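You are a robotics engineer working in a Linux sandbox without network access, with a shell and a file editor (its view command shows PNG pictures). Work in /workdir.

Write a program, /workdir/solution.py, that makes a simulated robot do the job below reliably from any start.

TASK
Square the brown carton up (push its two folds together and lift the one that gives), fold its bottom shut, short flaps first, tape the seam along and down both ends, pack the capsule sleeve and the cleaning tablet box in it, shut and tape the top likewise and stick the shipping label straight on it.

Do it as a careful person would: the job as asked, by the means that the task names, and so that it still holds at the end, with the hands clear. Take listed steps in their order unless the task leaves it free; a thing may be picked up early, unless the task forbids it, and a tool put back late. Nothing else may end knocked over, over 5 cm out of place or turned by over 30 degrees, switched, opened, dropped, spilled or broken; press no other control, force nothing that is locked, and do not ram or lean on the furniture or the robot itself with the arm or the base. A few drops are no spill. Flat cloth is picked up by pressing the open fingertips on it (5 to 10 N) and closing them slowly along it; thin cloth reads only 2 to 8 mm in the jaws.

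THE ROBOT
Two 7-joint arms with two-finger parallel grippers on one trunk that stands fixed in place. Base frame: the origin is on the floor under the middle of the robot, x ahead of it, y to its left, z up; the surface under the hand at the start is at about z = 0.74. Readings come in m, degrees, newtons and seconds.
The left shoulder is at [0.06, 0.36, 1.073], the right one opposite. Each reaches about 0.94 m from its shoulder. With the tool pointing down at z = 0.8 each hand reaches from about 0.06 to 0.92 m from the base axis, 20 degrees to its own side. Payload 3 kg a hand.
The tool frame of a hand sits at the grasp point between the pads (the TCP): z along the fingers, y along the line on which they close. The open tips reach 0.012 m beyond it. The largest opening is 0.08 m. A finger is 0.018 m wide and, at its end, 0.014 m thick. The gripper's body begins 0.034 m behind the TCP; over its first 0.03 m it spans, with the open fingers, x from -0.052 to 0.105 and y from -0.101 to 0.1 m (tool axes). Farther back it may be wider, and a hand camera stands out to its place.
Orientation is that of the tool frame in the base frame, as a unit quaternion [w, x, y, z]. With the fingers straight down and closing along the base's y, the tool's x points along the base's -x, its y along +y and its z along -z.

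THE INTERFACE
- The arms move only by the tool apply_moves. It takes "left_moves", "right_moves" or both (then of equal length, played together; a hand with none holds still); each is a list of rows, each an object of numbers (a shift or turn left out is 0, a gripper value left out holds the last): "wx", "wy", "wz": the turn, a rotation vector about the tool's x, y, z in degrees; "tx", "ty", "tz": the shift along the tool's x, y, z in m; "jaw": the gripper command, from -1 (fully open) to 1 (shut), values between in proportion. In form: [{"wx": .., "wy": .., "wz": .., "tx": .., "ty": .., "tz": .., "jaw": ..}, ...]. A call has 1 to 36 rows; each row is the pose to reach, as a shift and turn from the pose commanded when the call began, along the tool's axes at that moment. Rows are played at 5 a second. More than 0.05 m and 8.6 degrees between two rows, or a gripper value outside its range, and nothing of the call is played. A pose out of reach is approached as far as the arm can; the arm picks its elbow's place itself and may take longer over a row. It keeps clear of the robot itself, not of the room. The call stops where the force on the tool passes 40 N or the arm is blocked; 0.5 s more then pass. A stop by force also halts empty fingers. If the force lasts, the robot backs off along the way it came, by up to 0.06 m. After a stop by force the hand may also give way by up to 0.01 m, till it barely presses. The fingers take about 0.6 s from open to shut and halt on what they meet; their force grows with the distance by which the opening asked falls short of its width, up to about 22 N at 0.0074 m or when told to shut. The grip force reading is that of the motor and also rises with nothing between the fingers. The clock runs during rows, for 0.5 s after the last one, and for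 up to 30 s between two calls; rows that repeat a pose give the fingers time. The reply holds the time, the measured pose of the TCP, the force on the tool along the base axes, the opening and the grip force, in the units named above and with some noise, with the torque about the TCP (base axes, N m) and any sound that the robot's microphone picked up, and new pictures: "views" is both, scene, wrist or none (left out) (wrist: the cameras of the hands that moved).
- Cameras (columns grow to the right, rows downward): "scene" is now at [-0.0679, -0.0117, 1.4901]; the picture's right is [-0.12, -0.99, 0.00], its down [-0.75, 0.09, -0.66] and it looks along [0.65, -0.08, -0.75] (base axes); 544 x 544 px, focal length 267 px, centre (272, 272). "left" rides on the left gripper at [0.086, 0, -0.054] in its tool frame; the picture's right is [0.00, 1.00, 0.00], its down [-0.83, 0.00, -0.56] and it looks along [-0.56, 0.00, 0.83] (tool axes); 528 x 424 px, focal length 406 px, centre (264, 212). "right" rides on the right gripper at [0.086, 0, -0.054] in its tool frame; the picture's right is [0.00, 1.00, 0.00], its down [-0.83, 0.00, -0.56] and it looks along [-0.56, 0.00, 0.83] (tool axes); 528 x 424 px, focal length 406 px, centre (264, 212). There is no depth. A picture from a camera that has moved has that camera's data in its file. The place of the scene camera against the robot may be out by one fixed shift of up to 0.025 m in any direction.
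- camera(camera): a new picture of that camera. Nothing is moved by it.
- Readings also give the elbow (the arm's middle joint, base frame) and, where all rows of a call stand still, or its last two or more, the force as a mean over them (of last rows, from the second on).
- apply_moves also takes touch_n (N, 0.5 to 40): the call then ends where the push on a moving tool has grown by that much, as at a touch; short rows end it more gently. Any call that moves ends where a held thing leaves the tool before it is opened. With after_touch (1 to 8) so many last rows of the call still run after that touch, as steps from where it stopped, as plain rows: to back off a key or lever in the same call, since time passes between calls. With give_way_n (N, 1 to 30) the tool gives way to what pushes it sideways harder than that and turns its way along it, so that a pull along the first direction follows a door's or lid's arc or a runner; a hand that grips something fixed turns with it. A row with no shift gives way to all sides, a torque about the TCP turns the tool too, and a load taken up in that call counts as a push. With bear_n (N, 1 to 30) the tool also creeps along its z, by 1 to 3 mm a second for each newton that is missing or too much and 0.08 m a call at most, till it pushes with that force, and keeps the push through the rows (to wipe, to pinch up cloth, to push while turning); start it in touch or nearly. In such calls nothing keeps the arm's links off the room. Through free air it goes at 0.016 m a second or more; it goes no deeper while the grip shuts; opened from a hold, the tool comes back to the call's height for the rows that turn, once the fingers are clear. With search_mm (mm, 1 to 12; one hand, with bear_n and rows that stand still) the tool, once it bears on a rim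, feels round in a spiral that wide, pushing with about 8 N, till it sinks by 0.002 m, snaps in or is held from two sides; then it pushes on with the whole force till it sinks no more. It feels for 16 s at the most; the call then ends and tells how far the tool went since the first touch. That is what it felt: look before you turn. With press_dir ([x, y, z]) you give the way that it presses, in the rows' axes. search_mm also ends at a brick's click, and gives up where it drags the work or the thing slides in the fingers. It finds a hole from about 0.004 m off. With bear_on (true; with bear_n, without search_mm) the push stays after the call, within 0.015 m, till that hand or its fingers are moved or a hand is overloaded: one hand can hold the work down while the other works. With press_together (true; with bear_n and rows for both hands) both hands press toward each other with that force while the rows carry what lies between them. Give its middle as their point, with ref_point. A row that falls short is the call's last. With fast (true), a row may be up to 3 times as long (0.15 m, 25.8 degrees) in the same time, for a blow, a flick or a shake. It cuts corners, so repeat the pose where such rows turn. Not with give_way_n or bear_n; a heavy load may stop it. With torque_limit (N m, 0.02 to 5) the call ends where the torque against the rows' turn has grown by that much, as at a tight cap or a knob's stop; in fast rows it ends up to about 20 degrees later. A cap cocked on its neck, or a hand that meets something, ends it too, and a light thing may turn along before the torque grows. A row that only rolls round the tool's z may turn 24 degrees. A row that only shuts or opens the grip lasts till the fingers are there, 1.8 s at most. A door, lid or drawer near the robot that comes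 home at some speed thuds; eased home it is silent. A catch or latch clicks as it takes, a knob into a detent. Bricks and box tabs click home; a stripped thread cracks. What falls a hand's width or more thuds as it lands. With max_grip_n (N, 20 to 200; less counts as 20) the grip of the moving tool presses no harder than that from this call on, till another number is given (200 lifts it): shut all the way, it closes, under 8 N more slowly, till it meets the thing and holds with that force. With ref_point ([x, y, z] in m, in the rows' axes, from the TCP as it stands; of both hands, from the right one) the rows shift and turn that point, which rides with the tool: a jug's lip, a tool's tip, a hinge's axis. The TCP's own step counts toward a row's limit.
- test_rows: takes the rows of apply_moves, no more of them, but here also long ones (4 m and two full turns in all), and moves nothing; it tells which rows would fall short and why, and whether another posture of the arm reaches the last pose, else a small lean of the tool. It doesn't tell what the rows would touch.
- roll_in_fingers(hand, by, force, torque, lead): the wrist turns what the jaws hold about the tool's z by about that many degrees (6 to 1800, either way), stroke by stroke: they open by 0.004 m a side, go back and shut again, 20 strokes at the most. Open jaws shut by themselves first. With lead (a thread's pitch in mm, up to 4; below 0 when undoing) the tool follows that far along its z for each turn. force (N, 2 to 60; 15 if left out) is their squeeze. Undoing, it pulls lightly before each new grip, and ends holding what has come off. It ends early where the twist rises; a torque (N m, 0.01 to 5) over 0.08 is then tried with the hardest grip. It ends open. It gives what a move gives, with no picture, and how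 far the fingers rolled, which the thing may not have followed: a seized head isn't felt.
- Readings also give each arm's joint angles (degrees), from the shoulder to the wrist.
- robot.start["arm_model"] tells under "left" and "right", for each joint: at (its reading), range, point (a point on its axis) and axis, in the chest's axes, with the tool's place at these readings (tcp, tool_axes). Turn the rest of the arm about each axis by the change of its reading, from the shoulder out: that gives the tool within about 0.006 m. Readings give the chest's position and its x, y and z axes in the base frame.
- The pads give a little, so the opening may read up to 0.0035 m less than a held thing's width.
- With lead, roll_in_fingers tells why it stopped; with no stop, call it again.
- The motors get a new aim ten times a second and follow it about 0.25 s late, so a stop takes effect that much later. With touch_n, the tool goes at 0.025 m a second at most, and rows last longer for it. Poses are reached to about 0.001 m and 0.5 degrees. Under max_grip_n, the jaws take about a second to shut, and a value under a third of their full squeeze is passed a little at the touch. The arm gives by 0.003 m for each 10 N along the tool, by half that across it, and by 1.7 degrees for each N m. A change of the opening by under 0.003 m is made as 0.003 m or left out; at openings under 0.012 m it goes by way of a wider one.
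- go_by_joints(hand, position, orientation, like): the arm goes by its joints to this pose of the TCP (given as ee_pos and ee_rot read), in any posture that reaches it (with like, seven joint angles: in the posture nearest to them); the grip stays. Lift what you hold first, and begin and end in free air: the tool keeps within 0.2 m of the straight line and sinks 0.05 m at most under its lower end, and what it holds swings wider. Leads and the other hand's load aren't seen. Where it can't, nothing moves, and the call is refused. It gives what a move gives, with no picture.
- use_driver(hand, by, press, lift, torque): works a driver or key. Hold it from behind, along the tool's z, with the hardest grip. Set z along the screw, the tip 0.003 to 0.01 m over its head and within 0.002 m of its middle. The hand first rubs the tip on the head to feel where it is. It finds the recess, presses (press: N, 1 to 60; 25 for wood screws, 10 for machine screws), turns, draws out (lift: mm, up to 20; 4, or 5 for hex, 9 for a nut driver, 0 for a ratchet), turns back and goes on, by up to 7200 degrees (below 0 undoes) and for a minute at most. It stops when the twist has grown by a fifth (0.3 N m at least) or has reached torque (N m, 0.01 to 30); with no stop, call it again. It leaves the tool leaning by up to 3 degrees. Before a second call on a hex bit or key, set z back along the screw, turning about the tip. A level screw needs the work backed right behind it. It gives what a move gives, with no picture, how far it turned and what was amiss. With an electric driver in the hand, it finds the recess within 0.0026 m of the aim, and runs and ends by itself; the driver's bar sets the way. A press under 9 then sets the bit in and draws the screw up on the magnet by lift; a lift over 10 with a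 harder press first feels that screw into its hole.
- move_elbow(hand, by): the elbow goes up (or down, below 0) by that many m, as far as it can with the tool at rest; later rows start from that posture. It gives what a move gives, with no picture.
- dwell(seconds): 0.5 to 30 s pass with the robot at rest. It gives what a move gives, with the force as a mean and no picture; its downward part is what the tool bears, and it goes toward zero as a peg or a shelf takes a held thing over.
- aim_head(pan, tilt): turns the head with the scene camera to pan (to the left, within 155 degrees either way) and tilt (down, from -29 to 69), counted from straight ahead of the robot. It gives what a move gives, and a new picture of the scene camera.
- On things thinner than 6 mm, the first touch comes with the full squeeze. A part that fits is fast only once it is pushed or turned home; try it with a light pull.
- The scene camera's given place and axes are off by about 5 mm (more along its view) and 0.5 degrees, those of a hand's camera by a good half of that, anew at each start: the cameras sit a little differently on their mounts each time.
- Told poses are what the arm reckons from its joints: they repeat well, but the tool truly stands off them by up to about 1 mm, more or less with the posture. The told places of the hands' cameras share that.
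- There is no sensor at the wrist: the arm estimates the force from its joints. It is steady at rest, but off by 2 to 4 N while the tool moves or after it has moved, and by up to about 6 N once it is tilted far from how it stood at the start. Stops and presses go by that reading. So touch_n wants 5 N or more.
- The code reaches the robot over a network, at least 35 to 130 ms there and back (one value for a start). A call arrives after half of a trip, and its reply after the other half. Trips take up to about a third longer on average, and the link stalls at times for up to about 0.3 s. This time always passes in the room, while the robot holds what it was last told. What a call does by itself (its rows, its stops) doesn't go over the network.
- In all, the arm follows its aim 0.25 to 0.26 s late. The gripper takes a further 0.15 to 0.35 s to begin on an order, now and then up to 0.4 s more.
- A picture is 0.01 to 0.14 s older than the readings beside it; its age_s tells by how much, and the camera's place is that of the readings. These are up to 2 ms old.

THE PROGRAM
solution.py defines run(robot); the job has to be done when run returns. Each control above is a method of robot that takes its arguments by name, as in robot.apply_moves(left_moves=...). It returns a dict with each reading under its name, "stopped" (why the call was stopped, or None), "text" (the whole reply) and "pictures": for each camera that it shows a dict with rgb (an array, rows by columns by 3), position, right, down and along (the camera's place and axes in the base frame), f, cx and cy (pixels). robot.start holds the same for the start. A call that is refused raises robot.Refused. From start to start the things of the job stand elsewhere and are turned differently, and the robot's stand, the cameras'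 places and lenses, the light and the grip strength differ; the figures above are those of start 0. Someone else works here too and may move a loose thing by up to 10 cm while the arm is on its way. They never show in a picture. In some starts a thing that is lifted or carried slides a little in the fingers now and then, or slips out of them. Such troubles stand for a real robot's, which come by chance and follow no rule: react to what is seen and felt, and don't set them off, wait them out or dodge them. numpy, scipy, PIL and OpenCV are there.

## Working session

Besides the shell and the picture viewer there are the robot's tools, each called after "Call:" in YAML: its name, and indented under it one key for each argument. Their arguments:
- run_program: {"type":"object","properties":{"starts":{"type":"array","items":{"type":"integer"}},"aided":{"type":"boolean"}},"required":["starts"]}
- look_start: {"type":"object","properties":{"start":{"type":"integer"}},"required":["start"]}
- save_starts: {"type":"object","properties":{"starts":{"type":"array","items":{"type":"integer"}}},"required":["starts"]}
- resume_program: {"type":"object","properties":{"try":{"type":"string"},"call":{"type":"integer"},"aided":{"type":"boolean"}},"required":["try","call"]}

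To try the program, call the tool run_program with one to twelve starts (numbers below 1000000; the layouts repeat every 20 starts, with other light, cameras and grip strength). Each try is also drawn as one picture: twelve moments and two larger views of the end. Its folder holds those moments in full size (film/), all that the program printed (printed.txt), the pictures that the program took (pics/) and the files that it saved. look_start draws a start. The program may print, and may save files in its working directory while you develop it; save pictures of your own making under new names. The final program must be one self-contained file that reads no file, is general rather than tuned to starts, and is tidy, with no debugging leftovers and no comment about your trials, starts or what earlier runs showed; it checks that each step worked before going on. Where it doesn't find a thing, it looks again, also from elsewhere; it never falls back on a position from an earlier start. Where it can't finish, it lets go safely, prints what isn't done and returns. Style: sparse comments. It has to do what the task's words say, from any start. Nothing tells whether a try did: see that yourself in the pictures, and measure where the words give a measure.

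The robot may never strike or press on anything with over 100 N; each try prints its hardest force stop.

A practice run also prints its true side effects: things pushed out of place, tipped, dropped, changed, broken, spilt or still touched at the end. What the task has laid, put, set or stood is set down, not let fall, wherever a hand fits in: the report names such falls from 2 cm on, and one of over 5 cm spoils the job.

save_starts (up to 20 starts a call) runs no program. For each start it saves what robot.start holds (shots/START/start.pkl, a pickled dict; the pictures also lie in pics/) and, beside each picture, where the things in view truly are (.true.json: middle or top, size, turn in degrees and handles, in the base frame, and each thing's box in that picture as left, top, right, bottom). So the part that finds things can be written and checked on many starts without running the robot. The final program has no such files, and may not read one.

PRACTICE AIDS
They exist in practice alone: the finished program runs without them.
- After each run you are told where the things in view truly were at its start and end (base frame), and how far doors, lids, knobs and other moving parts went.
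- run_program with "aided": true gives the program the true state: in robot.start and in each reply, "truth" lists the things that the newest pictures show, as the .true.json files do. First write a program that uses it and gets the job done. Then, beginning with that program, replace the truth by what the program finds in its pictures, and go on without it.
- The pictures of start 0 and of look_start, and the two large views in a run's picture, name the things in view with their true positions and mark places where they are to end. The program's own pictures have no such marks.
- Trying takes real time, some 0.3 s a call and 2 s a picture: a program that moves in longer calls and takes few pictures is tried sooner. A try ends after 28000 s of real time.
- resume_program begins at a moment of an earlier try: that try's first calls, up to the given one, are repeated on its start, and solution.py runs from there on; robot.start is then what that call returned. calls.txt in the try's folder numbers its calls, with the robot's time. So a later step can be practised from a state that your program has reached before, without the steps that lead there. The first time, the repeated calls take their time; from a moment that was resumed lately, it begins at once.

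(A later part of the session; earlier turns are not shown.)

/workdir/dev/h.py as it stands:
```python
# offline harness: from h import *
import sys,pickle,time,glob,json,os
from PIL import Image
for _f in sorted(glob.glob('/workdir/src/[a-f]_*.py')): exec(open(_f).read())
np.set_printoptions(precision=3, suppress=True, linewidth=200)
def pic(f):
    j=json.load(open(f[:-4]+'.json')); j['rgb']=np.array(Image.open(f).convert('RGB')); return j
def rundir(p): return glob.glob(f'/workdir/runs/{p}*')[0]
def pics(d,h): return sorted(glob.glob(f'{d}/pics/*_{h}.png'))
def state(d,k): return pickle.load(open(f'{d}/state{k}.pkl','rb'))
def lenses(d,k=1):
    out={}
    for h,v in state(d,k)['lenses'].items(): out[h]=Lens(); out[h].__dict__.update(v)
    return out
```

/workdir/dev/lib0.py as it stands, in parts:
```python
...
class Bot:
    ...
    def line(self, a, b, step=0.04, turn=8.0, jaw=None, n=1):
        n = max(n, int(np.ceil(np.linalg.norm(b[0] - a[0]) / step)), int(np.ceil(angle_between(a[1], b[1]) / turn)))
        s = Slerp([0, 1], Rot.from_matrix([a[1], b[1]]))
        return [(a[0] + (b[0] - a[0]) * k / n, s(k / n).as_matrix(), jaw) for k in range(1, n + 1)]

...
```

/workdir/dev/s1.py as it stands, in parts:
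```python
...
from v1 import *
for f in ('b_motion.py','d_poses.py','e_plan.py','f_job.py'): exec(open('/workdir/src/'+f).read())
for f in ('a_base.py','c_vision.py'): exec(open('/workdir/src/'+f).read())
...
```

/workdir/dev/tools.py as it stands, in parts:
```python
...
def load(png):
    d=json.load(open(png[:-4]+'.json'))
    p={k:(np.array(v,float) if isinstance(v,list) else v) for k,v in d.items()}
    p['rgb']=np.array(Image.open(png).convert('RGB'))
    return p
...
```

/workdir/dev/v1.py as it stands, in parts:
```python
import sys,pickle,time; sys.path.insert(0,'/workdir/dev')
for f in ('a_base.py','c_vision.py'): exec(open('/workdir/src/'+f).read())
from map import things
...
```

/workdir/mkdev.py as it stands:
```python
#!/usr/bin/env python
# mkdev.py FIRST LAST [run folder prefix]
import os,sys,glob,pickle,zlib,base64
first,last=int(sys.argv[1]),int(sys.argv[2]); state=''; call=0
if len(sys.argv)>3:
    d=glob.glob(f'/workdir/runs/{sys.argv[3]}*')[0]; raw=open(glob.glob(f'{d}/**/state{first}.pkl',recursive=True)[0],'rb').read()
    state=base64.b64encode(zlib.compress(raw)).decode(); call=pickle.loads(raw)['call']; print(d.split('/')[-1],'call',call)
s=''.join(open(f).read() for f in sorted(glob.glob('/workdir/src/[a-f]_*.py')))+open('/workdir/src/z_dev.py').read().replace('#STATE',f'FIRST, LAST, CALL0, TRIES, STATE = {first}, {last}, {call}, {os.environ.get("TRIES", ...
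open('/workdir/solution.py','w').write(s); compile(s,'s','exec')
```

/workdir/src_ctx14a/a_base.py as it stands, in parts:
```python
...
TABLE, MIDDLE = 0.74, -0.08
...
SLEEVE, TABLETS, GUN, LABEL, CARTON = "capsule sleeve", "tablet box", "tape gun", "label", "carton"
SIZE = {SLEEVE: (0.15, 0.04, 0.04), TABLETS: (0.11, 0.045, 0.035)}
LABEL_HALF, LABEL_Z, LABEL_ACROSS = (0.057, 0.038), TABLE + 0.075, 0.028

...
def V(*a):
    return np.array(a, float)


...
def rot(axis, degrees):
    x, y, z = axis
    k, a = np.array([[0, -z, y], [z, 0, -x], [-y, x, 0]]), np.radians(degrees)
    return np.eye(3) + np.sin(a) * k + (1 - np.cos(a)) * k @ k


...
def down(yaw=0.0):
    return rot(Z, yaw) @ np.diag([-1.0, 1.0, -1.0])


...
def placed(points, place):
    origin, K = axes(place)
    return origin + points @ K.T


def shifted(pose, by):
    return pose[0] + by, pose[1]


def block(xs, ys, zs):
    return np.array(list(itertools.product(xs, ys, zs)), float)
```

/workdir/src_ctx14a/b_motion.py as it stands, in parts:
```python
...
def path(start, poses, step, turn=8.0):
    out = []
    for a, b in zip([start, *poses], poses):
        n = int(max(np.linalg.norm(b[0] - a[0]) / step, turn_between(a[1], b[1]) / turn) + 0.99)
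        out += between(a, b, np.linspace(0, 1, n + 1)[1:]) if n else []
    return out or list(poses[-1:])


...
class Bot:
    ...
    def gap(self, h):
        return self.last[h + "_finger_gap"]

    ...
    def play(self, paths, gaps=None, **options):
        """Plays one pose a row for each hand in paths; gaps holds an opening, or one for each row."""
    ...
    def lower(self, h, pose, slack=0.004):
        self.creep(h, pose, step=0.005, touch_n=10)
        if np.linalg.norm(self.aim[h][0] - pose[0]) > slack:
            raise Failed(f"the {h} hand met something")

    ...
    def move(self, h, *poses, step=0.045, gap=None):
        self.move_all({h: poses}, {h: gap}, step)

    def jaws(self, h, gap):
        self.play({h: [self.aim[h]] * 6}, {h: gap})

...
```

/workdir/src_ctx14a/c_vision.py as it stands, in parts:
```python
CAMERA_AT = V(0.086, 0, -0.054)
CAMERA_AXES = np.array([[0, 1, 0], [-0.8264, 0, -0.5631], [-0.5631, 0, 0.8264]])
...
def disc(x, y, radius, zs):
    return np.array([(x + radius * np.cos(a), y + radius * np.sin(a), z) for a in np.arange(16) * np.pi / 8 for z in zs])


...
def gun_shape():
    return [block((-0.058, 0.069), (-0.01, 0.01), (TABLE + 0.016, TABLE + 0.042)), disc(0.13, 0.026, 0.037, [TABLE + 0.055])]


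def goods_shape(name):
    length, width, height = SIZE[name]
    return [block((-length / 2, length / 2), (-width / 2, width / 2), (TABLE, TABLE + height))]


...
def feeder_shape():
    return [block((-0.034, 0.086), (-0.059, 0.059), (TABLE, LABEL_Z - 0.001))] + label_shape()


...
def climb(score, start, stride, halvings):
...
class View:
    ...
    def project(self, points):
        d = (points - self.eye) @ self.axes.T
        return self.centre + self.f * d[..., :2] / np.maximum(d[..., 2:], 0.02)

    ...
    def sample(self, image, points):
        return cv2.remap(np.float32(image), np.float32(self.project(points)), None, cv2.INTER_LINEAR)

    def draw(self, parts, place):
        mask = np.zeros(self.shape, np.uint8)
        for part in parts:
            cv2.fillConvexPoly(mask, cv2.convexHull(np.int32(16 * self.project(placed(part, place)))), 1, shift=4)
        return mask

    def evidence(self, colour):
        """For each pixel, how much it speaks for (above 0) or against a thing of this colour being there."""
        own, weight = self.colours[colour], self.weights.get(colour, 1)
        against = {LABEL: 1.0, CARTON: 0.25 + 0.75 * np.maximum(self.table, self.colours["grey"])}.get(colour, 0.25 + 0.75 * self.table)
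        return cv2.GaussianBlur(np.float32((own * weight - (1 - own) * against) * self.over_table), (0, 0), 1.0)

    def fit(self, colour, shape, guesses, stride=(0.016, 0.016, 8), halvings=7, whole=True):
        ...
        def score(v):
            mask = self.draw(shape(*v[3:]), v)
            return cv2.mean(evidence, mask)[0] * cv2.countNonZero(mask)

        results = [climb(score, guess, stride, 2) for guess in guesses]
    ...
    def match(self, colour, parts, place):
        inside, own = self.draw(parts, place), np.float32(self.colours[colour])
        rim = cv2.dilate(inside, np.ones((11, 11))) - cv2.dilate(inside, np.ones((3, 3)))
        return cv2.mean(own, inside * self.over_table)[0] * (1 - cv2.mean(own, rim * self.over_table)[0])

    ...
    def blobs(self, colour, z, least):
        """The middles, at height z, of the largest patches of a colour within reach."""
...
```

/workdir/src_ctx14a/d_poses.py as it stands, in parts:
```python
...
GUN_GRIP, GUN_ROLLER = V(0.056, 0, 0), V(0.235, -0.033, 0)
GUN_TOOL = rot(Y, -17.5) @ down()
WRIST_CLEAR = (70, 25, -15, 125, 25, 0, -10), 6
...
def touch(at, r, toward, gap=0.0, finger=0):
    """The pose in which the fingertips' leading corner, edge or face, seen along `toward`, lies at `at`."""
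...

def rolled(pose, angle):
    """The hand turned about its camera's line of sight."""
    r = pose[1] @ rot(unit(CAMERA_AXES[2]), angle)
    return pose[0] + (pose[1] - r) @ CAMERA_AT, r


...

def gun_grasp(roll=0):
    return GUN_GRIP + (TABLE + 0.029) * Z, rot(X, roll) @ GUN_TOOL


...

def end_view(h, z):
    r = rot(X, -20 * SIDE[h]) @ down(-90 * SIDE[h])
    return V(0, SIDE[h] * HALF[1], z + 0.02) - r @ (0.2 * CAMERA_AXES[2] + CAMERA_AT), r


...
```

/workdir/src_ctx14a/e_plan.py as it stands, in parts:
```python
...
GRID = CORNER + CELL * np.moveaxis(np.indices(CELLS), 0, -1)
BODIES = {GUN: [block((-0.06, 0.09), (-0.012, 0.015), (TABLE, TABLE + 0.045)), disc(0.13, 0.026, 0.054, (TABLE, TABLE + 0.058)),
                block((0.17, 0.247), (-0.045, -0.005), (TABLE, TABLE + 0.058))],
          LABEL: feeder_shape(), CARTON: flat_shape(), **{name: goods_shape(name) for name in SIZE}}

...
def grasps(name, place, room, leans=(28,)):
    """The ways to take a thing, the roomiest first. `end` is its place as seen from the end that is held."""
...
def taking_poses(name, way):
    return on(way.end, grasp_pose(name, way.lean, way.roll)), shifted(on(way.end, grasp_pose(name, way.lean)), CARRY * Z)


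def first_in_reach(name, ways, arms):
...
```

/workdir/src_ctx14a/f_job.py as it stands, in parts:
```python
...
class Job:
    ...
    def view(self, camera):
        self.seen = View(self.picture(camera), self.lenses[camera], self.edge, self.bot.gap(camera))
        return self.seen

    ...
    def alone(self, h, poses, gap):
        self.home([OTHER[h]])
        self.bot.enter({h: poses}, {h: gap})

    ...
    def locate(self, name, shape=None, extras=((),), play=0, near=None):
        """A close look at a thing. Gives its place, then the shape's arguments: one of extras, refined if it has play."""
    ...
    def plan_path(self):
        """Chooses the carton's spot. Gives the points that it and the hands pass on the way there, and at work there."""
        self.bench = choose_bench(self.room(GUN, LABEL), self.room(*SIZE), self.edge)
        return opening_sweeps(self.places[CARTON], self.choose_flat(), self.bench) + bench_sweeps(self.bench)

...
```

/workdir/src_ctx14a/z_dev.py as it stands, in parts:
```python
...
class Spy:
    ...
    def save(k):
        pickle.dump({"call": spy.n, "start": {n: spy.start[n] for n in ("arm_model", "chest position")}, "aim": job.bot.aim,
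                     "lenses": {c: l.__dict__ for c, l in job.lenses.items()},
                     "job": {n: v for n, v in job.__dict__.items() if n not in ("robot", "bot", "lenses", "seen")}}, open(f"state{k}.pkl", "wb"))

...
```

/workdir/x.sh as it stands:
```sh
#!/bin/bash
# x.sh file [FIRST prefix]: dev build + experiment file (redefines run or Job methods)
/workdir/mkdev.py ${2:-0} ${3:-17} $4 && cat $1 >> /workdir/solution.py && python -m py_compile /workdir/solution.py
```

View /tmp/m.png

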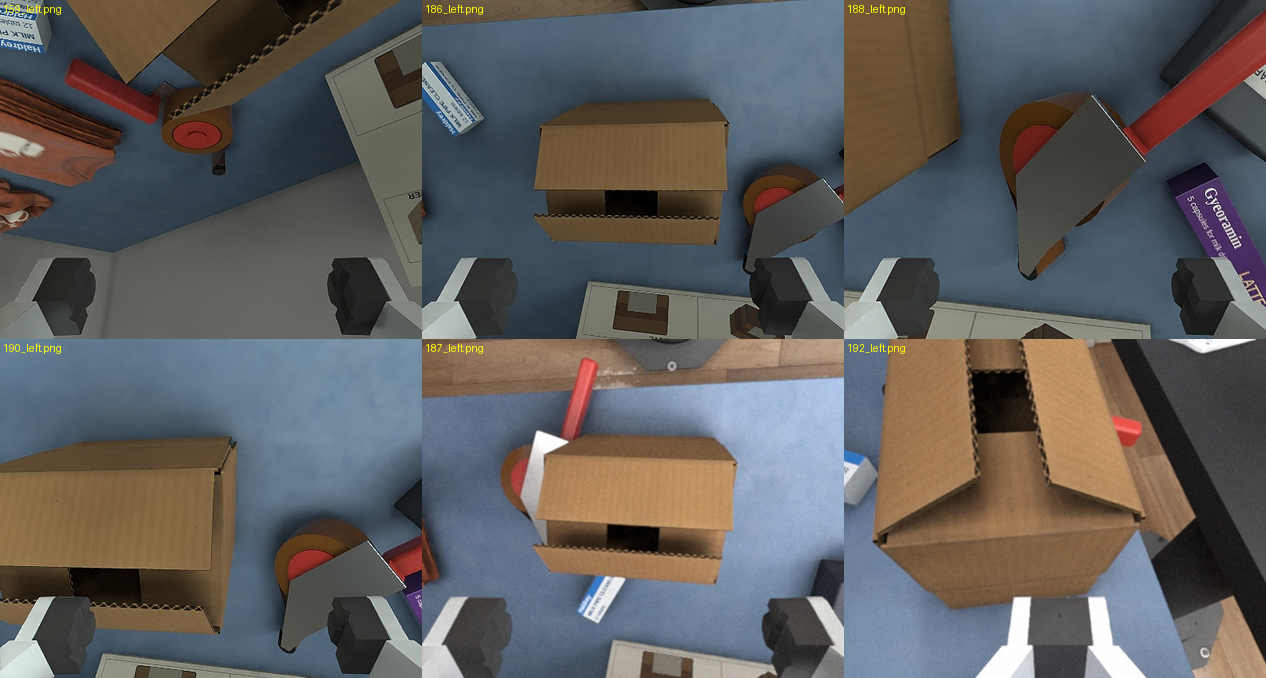

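```bash
cd /workdir
cat > dev/g1.py <<'E'
import sys; sys.path.insert(0,'/workdir/dev')
from h import *
d=rundir('125_start2006'); Ls=lenses(d,6)
views=[View(pic(f'{d}/pics/{n}_left.png'),Ls['left']) for n in (186,188,190)]
HANDLE=block((-0.059,0.07),(-0.0105,0.0105),(-0.014,0.014))
def R_(v): return rot(Z,v[3])@rot(Y,v[4])@rot(X,v[5])
maps=[(w,w.evidence(GUN)) for w in views]
def score(v):
    t=0
    for w,red in maps:
        m=w.draw([v[:3]+HANDLE@R_(v).T],(0,0,0)); t+=cv2.mean(red,m)[0]*cv2.countNonZero(m)
    return t
v,s=max((climb(score,(0.44,0.19,z,-43,p,180),(.01,.01,.01,6,6,10),6) for z in (.8,.84) for p in (10,28)),key=lambda r:r[1]); print(v,s)
r=R_(v); w=views[1]
# rectified view on the plate's plane
xs,ys=np.arange(-0.08,0.27,0.0004),np.arange(-0.07,0.11,0.0004)
out=[]
for w in views[:2]:
    P=block(xs,ys,[-0.029]).reshape(len(xs),len(ys),3).transpose(1,0,2)
    im=np.uint8(np.clip(w.sample(w.rgb,v[:3]+P@r.T),0,255)).copy()
    for x in np.arange(-0.05,0.26,0.05): cv2.line(im,(int((x+0.08)/0.0004),0),(int((x+0.08)/0.0004),450),(255,255,0),1)
    for y in (-0.05,0,0.05,0.1): cv2.line(im,(0,int((y+0.07)/0.0004)),(875,int((y+0.07)/0.0004)),(255,255,0),1)
    cv2.circle(im,(int(0.21/0.0004),int(0.096/0.0004)),int(0.037/0.0004),(0,255,0),1); cv2.circle(im,(int(0.21/0.0004),int(0.096/0.0004)),int(0.0535/0.0004),(0,255,0),1)
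    out.append(im)
Image.fromarray(np.vstack(out)).save('/tmp/m.png')
E
python dev/g1.py; python -c "
import json;j=json.load(open('/workdir/shots/0/pics/000_scene.true.json')) if 0 else None
import glob
for f in glob.glob('/workdir/shots/0/**/*scene*.true.json',recursive=True):
    for t in json.load(open(f)):
        if 'gun' in t['name']: print(t)
"
```

```text
[  0.435   0.193   0.849 -42.625  23.5   198.125] 10626.966687078155Traceback (most recent call last):
  File "<string>", line 6, in <module>
    if 'gun' in t['name']: print(t)
                ~^^^^^^^^
TypeError: string indices must be integers, not 'str'
```

View /tmp/m.png

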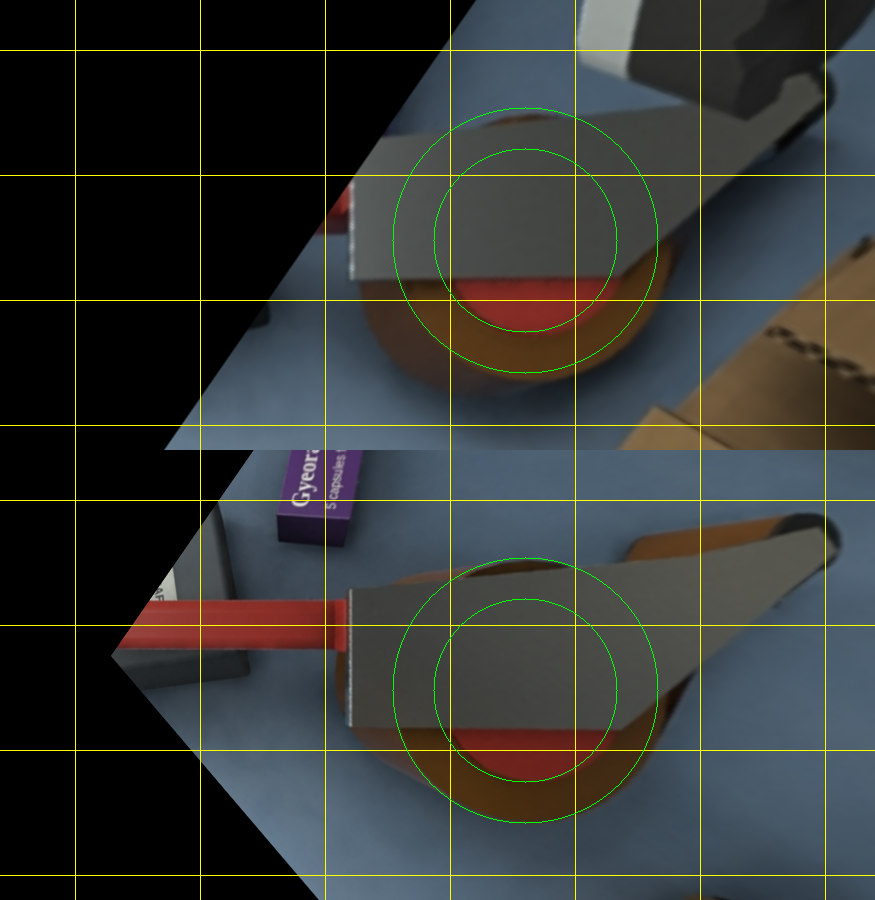

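```bash
cd /workdir && cat > dev/e1.py <<'E'


def crush(self):
    self.plan_path()
    bot = self.bot
    for name in (SLEEVE, TABLETS):
        place = self.locate(name)
        room = self.room(*(o for o in self.places if o != name))
        way = first_in_reach(name, (w for w in grasps(name, place, room, (0, 14, -14, 28))), bot.arms)
        h, (pose, lifted) = way.hand, taking_poses(name, way)
        self.alone(h, [shifted(pose, 0.07 * Z), pose], SIZE[name][1] + 0.022)
        bot.lower(h, pose)
        out = []
        for limit in (20, 23, 26, 29, 32, 36, 40, 50):
            bot.heard = ""
            bot.play({h: [pose] * 10}, {h: 0.0}, max_grip_n=limit)
            out.append("%d:%.1f/%.1f%s" % (limit, 1000 * bot.gap(h), bot.last[h + "_finger_force"], bot.heard))
            if bot.heard:
                break
        print(name, way.lean, way.roll, *out)
        bot.jaws(h, SIZE[name][1] + 0.022)
        bot.move(h, lifted)


Job.make_room = crush
E
./x.sh dev/e1.py 0 2
```

```text
(no output)
```

Call:
run_program:
  starts: [2004,2008,517]
  aided: true

```text
start 2004: the program ran to its end; ended at 89 s after 34 calls; force stops 0; side effects: order sleeve broken; order tablets broken; picture: runs/126_start2004/film.png
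truly, at the start (base frame, m): capsule sleeve middle [0.433, 0.242, 0.76], turned 18.0 degrees; brown carton inside top [0.365, -0.022, 0.813], turned -75.0 degrees; cleaning tablet box middle [0.658, -0.224, 0.757], turned -37.0 degrees; shipping label middle [0.601, 0.171, 0.815], turned -115.0 degrees; long dark post middle [0.615, 0.455, 0.832], turned -90.0 degrees; long dark post middle [0.615, 0.505, 0.832], turned -90.0 degrees; label feeder middle [0.624, 0.16, 0.777], turned -115.0 degrees; brass thumb nut middle [0.535, 0.46, 0.75], turned -90.0 degrees; red tape gun middle [0.567, -0.374, 0.769], turned -3.0 degrees; short pale post middle [0.615, 0.555, 0.818], turned -90.0 degrees; brass thumb nut middle [0.535, 0.515, 0.75], turned -90.0 degrees; post rack middle [0.615, 0.53, 0.758], turned -90.0 degrees; brown carton back top flap middle [0.528, -0.122, 0.751], turned to 0.0 degrees (shut 90.0, open 0.0); brown carton left top flap middle [0.48, 0.041, 0.748], turned to 0.0 degrees (shut 90.0, open 0.0); short pale post middle [0.615, 0.605, 0.818], turned -90.0 degrees; brown carton back wall middle [0.445, -0.145, 0.751], turned to 178.0 degrees (shut 90.0, open 0.0)
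truly, at the end (base frame, m): brown carton middle [0.408, -0.01, 0.742], turned -75.0 degrees; capsule sleeve middle [0.433, 0.24, 0.76], turned 18.0 degrees; brown carton inside top [0.365, -0.022, 0.813], turned -75.0 degrees; cleaning tablet box middle [0.659, -0.225, 0.757], turned -37.0 degrees; shipping label middle [0.601, 0.171, 0.815], turned -115.0 degrees; brown carton right top flap middle [0.532, -0.153, 0.744], turned to -0.0 degrees (shut 90.0, open 0.0); brown carton back top flap middle [0.528, -0.122, 0.751], turned to 0.0 degrees (shut 90.0, open 0.0); red tape gun middle [0.567, -0.374, 0.769], turned -3.0 degrees; brown carton back wall middle [0.445, -0.145, 0.751], turned to 178.0 degrees (shut 90.0, open 0.0); leaflet middle [0.85, -0.055, 0.873], turned -84.0 degrees; brown carton front top flap middle [0.491, 0.013, 0.742], turned to 0.0 degrees (shut 90.0, open 0.0); brown carton back bottom flap middle [0.361, -0.168, 0.751], turned to 0.0 degrees (shut 90.0, open 0.0); brown carton left top flap middle [0.48, 0.041, 0.748], turned to 0.0 degrees (shut 90.0, open 0.0); long dark post middle [0.615, 0.455, 0.832], turned -90.0 degrees; brown carton left wall middle [0.4, 0.019, 0.748], turned to 2.0 degrees (shut 90.0, open 0.0); long dark post middle [0.615, 0.505, 0.832], turned -90.0 degrees
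truly, parts that move: brown carton back top flap turns from 90 (shut) to 0 (open) degrees: 0 at the start, 0 to 0 on the way, 0 at the end; brown carton left top flap turns from 90 (shut) to 0 (open) degrees: 0 at the start, 0 to 0 on the way, 0 at the end; brown carton back wall turns from 90 (shut) to 0 (open) degrees: 178 at the start, 178 to 178 on the way, 178 at the end; brown carton back bottom flap turns from 90 (shut) to 0 (open) degrees: 0 at the start, 0 to 0 on the way, 0 at the end; brown carton left wall turns from 90 (shut) to 0 (open) degrees: 2 at the start, 2 to 2 on the way, 2 at the end; brown carton left bottom flap turns from 90 (shut) to 0 (open) degrees: 0 at the start, 0 to 0 on the way, 0 at the end; brown carton right bottom flap turns from 90 (shut) to 0 (open) degrees: -0 at the start, -0 to -0 on the way, -0 at the end; brown carton front top flap turns from 90 (shut) to 0 (open) degrees: 0 at the start, 0 to 0 on the way, 0 at the end
  ! 19 heard: crack
capsule sleeve 0 0 20:38.7/17.9 23:37.8/19.9 26:37.4/21.6 29:37.4/21.8 32:35.5/24.3 36:31.7/32.5heard: crack
  ! 32 heard: crack
tablet box 28 0 20:44.2/17.4 23:43.8/23.4 26:43.8/23.0 29:43.8/22.8 32:42.6/27.3 36:39.0/34.2heard: crack
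END 2

start 2008: the program ran to its end; ended at 74 s after 30 calls; force stops 0; side effects: order sleeve broken; order tablets broken; picture: runs/126_start2008/film.png
truly, at the start (base frame, m): brown carton middle [0.406, 0.029, 0.742], turned -99.0 degrees; capsule sleeve middle [0.59, 0.075, 0.76], turned 122.0 degrees; brown carton inside top [0.362, 0.036, 0.813], turned -99.0 degrees; cleaning tablet box middle [0.684, -0.082, 0.757], turned 78.0 degrees; shipping label middle [0.585, 0.302, 0.815], turned -95.0 degrees; label feeder middle [0.611, 0.3, 0.777], turned -95.0 degrees; brown carton back top flap middle [0.47, -0.122, 0.751], turned to 0.0 degrees (shut 90.0, open 0.0); brown carton back wall middle [0.385, -0.109, 0.751], turned to 178.0 degrees (shut 90.0, open 0.0); brown carton front top flap middle [0.491, 0.016, 0.742], turned to 0.0 degrees (shut 90.0, open 0.0); brown carton left top flap middle [0.492, 0.046, 0.748], turned to 0.0 degrees (shut 90.0, open 0.0); red tape gun middle [0.546, -0.328, 0.769], turned 4.0 degrees; brown carton left wall middle [0.411, 0.059, 0.748], turned to 2.0 degrees (shut 90.0, open 0.0); long dark post middle [0.615, 0.505, 0.832], turned -90.0 degrees; brown carton back bottom flap middle [0.3, -0.096, 0.751], turned to 0.0 degrees (shut 90.0, open 0.0); brown carton left bottom flap middle [0.329, 0.071, 0.748], turned to 0.0 degrees (shut 90.0, open 0.0); brown carton front bottom flap middle [0.321, 0.042, 0.742], turned to 0.0 degrees (shut 90.0, open 0.0)
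truly, at the end (base frame, m): brown carton middle [0.406, 0.029, 0.742], turned -99.0 degrees; capsule sleeve middle [0.591, 0.076, 0.76], turned 122.0 degrees; brown carton inside top [0.362, 0.036, 0.813], turned -99.0 degrees; cleaning tablet box middle [0.684, -0.081, 0.757], turned 78.0 degrees; shipping label middle [0.585, 0.302, 0.815], turned -95.0 degrees; brown carton back top flap middle [0.47, -0.122, 0.751], turned to 0.0 degrees (shut 90.0, open 0.0); red tape gun middle [0.546, -0.328, 0.769], turned 4.0 degrees; brown carton front top flap middle [0.491, 0.016, 0.742], turned to 0.0 degrees (shut 90.0, open 0.0); leaflet middle [0.866, 0.085, 0.873], turned -97.0 degrees; brown carton left top flap middle [0.492, 0.046, 0.748], turned to 0.0 degrees (shut 90.0, open 0.0); brown carton back wall middle [0.385, -0.109, 0.751], turned to 178.0 degrees (shut 90.0, open 0.0); brown carton left wall middle [0.411, 0.059, 0.748], turned to 2.0 degrees (shut 90.0, open 0.0); long dark post middle [0.615, 0.505, 0.832], turned -90.0 degrees; label feeder middle [0.611, 0.3, 0.777], turned -95.0 degrees; long dark post middle [0.615, 0.555, 0.832], turned -90.0 degrees; brown carton back bottom flap middle [0.3, -0.096, 0.751], turned to 0.0 degrees (shut 90.0, open 0.0)
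truly, parts that move: brown carton back top flap turns from 90 (shut) to 0 (open) degrees: 0 at the start, 0 to 0 on the way, 0 at the end; brown carton back wall turns from 90 (shut) to 0 (open) degrees: 178 at the start, 178 to 178 on the way, 178 at the end; brown carton front top flap turns from 90 (shut) to 0 (open) degrees: 0 at the start, 0 to 0 on the way, 0 at the end; brown carton left top flap turns from 90 (shut) to 0 (open) degrees: 0 at the start, 0 to 0 on the way, 0 at the end; brown carton left wall turns from 90 (shut) to 0 (open) degrees: 2 at the start, 2 to 2 on the way, 2 at the end; brown carton back bottom flap turns from 90 (shut) to 0 (open) degrees: 0 at the start, 0 to 0 on the way, 0 at the end; brown carton left bottom flap turns from 90 (shut) to 0 (open) degrees: 0 at the start, 0 to 0 on the way, 0 at the end; brown carton front bottom flap turns from 90 (shut) to 0 (open) degrees: 0 at the start, 0 to 0 on the way, 0 at the end
  ! 15 heard: crack
capsule sleeve 0 0 20:37.4/16.7 23:35.2/19.9heard: crack
  ! 28 heard: crack
tablet box 28 0 20:44.0/17.4 23:43.6/20.4 26:41.7/23.0 29:41.7/23.7 32:41.7/23.1 36:38.3/29.6heard: crack
END 2

start 517: the program ran to its end; ended at 99 s after 41 calls; force stops 0; side effects: order sleeve broken; picture: runs/126_start517/film.png
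truly, at the start (base frame, m): capsule sleeve middle [0.513, 0.145, 0.76], turned -5.0 degrees; brown carton inside top [0.38, -0.058, 0.813], turned -89.0 degrees; cleaning tablet box middle [0.626, -0.129, 0.757], turned -57.0 degrees; shipping label middle [0.696, 0.254, 0.815], turned -62.0 degrees; brown carton back wall middle [0.428, -0.197, 0.751], turned to 178.0 degrees (shut 90.0, open 0.0); brown carton back top flap middle [0.514, -0.195, 0.751], turned to 0.0 degrees (shut 90.0, open 0.0); brown carton back bottom flap middle [0.341, -0.199, 0.751], turned to 0.0 degrees (shut 90.0, open 0.0); long dark post middle [0.615, 0.455, 0.832], turned -90.0 degrees; brown carton front top flap middle [0.511, -0.055, 0.742], turned to 0.0 degrees (shut 90.0, open 0.0); red tape gun middle [0.583, -0.387, 0.769], turned -3.0 degrees; brown carton left wall middle [0.424, -0.027, 0.748], turned to 2.0 degrees (shut 90.0, open 0.0); brown carton left top flap middle [0.506, -0.025, 0.748], turned to 0.0 degrees (shut 90.0, open 0.0); long dark post middle [0.615, 0.505, 0.832], turned -90.0 degrees; brown carton front bottom flap middle [0.338, -0.059, 0.742], turned to 0.0 degrees (shut 90.0, open 0.0); brown carton left bottom flap middle [0.341, -0.029, 0.748], turned to 0.0 degrees (shut 90.0, open 0.0); label feeder middle [0.719, 0.266, 0.777], turned -62.0 degrees
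truly, at the end (base frame, m): brown carton middle [0.425, -0.057, 0.742], turned -89.0 degrees; capsule sleeve middle [0.513, 0.144, 0.76], turned -5.0 degrees; brown carton inside top [0.38, -0.058, 0.813], turned -89.0 degrees; cleaning tablet box middle [0.626, -0.13, 0.757], turned -57.0 degrees; shipping label middle [0.696, 0.254, 0.815], turned -62.0 degrees; brown carton front top flap middle [0.511, -0.055, 0.742], turned to 0.0 degrees (shut 90.0, open 0.0); brown carton back top flap middle [0.514, -0.195, 0.751], turned to 0.0 degrees (shut 90.0, open 0.0); brown carton left top flap middle [0.506, -0.025, 0.748], turned to 0.0 degrees (shut 90.0, open 0.0); leaflet middle [0.807, -0.064, 0.873], turned -95.0 degrees; brown carton back wall middle [0.428, -0.197, 0.751], turned to 178.0 degrees (shut 90.0, open 0.0); brown carton left wall middle [0.424, -0.027, 0.748], turned to 2.0 degrees (shut 90.0, open 0.0); red tape gun middle [0.583, -0.387, 0.769], turned -3.0 degrees; brown carton front bottom flap middle [0.338, -0.059, 0.742], turned to 0.0 degrees (shut 90.0, open 0.0); brown carton back bottom flap middle [0.341, -0.199, 0.751], turned to 0.0 degrees (shut 90.0, open 0.0); brown carton left bottom flap middle [0.341, -0.029, 0.748], turned to 0.0 degrees (shut 90.0, open 0.0); long dark post middle [0.615, 0.455, 0.832], turned -90.0 degrees
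truly, parts that move: brown carton back wall turns from 90 (shut) to 0 (open) degrees: 178 at the start, 178 to 178 on the way, 178 at the end; brown carton back top flap turns from 90 (shut) to 0 (open) degrees: 0 at the start, 0 to 0 on the way, 0 at the end; brown carton back bottom flap turns from 90 (shut) to 0 (open) degrees: 0 at the start, 0 to 0 on the way, 0 at the end; brown carton front top flap turns from 90 (shut) to 0 (open) degrees: 0 at the start, 0 to 0 on the way, 0 at the end; brown carton left wall turns from 90 (shut) to 0 (open) degrees: 2 at the start, 2 to 2 on the way, 2 at the end; brown carton left top flap turns from 90 (shut) to 0 (open) degrees: 0 at the start, 0 to 0 on the way, 0 at the end; brown carton front bottom flap turns from 90 (shut) to 0 (open) degrees: 0 at the start, 0 to 0 on the way, 0 at the end; brown carton left bottom flap turns from 90 (shut) to 0 (open) degrees: 0 at the start, 0 to 0 on the way, 0 at the end
  ! 22 heard: crack
capsule sleeve 0 0 20:38.8/17.9 23:38.4/23.7 26:38.4/23.0 29:38.4/23.1 32:37.2/27.0 36:36.6/29.4 40:34.8/33.4heard: crack
tablet box 14 0 20:44.0/18.0 23:44.0/23.5 26:44.0/23.7 29:44.0/23.0 32:43.6/30.3 36:43.6/30.2 40:42.0/33.9 50:42.0/33.6
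END 2
```

```bash
cd /workdir
python - <<'E'
import re
def sub(f,a,b,n=1):
    s=open(f).read(); assert s.count(a)>=1,(f,a); open(f,'w').write(s.replace(a,b) if n==0 else s.replace(a,b,n))
A,B,C,D,P,J=[f'src/{n}.py' for n in ('a_base','b_motion','c_vision','d_poses','e_plan','f_job')]
sub(A,'''LABEL_HALF, LABEL_Z,''','''GUN_Z = TABLE + 0.029
LABEL_HALF, LABEL_Z,''')
sub(D,'GUN_GRIP + (TABLE + 0.029) * Z, rot(X, roll) @ GUN_TOOL','GUN_GRIP + GUN_Z * Z, GUN_TOOL')
sub(D,'def gun_grasp(roll=0):','def gun_grasp():')
sub(C,'''def goods_shape(name):''','''def gun_body():
    return [block((-0.06, 0.09), (-0.012, 0.015), (TABLE, TABLE + 0.045)), disc(0.13, 0.026, 0.054, (TABLE, TABLE + 0.058)),
            block((0.17, 0.247), (-0.045, -0.005), (TABLE, TABLE + 0.058))]


def fallen(points, lie):
    """Points of the gun, moved to how it lies after a fall: (x, y, yaw, z, pitch, roll)."""
    return placed((points - GUN_Z * Z) @ (rot(Y, lie[4]) @ rot(X, lie[5])).T + lie[3] * Z, lie)


def goods_shape(name):''')
sub(P,'''BODIES = {GUN: [block((-0.06, 0.09), (-0.012, 0.015), (TABLE, TABLE + 0.045)), disc(0.13, 0.026, 0.054, (TABLE, TABLE + 0.058)),
                block((0.17, 0.247), (-0.045, -0.005), (TABLE, TABLE + 0.058))],
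          LABEL: feeder_shape(), CARTON''','''BODIES = {GUN: gun_body(), LABEL: feeder_shape(), CARTON''')
sub(C,'''    def evidence(self, colour):''','''    def total(self, image, parts, place=(0, 0, 0)):
        mask = self.draw(parts, place)
        return cv2.mean(image, mask)[0] * cv2.countNonZero(mask)

    def evidence(self, colour):''')
sub(C,'''            mask = self.draw(shape(*v[3:]), v)
            return cv2.mean(evidence, mask)[0] * cv2.countNonZero(mask)
''','''            return self.total(evidence, shape(*v[3:]), v)
''')
s=open(C).read().rstrip()+'''


def fit_fallen_gun(views):
    """Finds how the gun lies from the red of its handle and hub, and the table that its head hides. Also gives the match."""
    (handle, hub), head = gun_shape(), gun_body()[1:]
    images = [(view.evidence(GUN), np.float32(view.table)) for view in views]

    def reds(view, lie):
        over, under = np.linalg.norm(fallen(V(GUN_Z + 1, GUN_Z - 1)[:, None] * Z, lie) - view.eye, axis=1)
        return [fallen(part, lie) for part in (handle, hub if over < under else hub[hub[:, 1] > 0.039] - 0.051 * Z)]

    def score(lie):
        hiding = [fallen(part, lie) for part in head]
        return sum(view.total(red, reds(view, lie)) - 0.3 * view.total(table, hiding) for view, (red, table) in zip(views, images))

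    guesses = [V(*middle[:2], yaw, middle[2], pitch, roll) for view in views for pitch in (0, 12, 25, 40)
               for middle in view.blobs(GUN, GUN_Z + 0.2 * np.sin(np.radians(pitch)), 0.0006)
               for yaw in range(0, 360, 20) for roll in (0, 90, 180, 270)]
    if not guesses:
        return None, 0.0
    stride = V(0.012, 0.012, 8, 0.012, 8, 24)
    rough = [climb(score, guess, stride, 2) for guess in sorted(guesses, key=score)[-12:]]
    lie = climb(score, max(rough, key=lambda result: result[1])[0], stride / 2, 4)[0]
    return lie, sorted(view.match(GUN, reds(view, lie), (0, 0, 0)) for view in views)[-2]


'''
open(C,'w').write(s)
sub(D,'''def rolled(pose, angle):''','''def side_view(target, yaw):
    return target - down(yaw) @ (0.42 * CAMERA_AXES[2] + CAMERA_AT), down(yaw)


def rolled(pose, angle):''')
sub(D,'''def end_view(h, z):''','''def tail_pose(pitch, turn, lean=0.0):
    """The gun stands on its nose, which is the origin, and pivots in the fingers that hold its tail."""
    return TABLE * Z + rot(Y, pitch) @ GUN_TAIL, rot(Y, lean) @ down(turn)


def hub_pose(turn, up):
    return touch(V(0, 0, TABLE + 0.056 + up), down(turn), -Z, 0.07)


def end_view(h, z):''')
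sub(D,'''GUN_TOOL =''','''GUN_NOSE, GUN_TAIL, HANGING_Z = V(0.247, 0, TABLE), V(-0.282, 0, 0.029), 1.085
GUN_TOOL =''')
E
grep -n "GUN_NOSE" src/*.py; cat > dev/g2.py <<'E'
import sys; sys.path.insert(0,'/workdir/dev')
from h import *
def show(views,lie,out='/tmp/m.png',cols=4):
    ims=[]
    for w in views:
        im=np.uint8(np.clip(w.rgb-4,0,255)).copy()
        if lie is not None:
            for part in gun_shape()+gun_body()[1:]:
                cv2.polylines(im,[cv2.convexHull(np.int32(w.project(fallen(part,lie))))],True,(0,255,0),1)
        ims.append(cv2.resize(im,None,fx=.6,fy=.6,interpolation=cv2.INTER_AREA))
    while len(ims)%cols: ims.append(0*ims[0])
    return np.vstack([np.hstack(ims[i:i+cols]) for i in range(0,len(ims),cols)])
if __name__=='__main__':
    out=[]
    for run,ns in (('125_start2006',('186_left','188_left','190_left')),('123_start508',('187_left','192_left'))):
        d=rundir(run); Ls=lenses(d,6)
        views=[View(pic(f'{d}/pics/{n}.png'),Ls[n[4:]]) for n in ns]
        t=time.time(); lie,m=fit_fallen_gun(views); print(lie,m,time.time()-t)
        out.append(show(views,lie,cols=3))
    Image.fromarray(np.vstack(out)).save('/tmp/m.png')
E
python dev/g2.py
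```

```text
src/d_poses.py:7:GUN_NOSE, GUN_TAIL, HANGING_Z = V(0.247, 0, TABLE), V(-0.282, 0, 0.029), 1.085
[  0.443   0.186 125.      0.836  20.    172.5  ] 0.6655699769099368 2.4185407161712646
[  0.249  -0.113 190.      0.754  56.    294.   ] 0.33449246757510126 1.388139009475708
```

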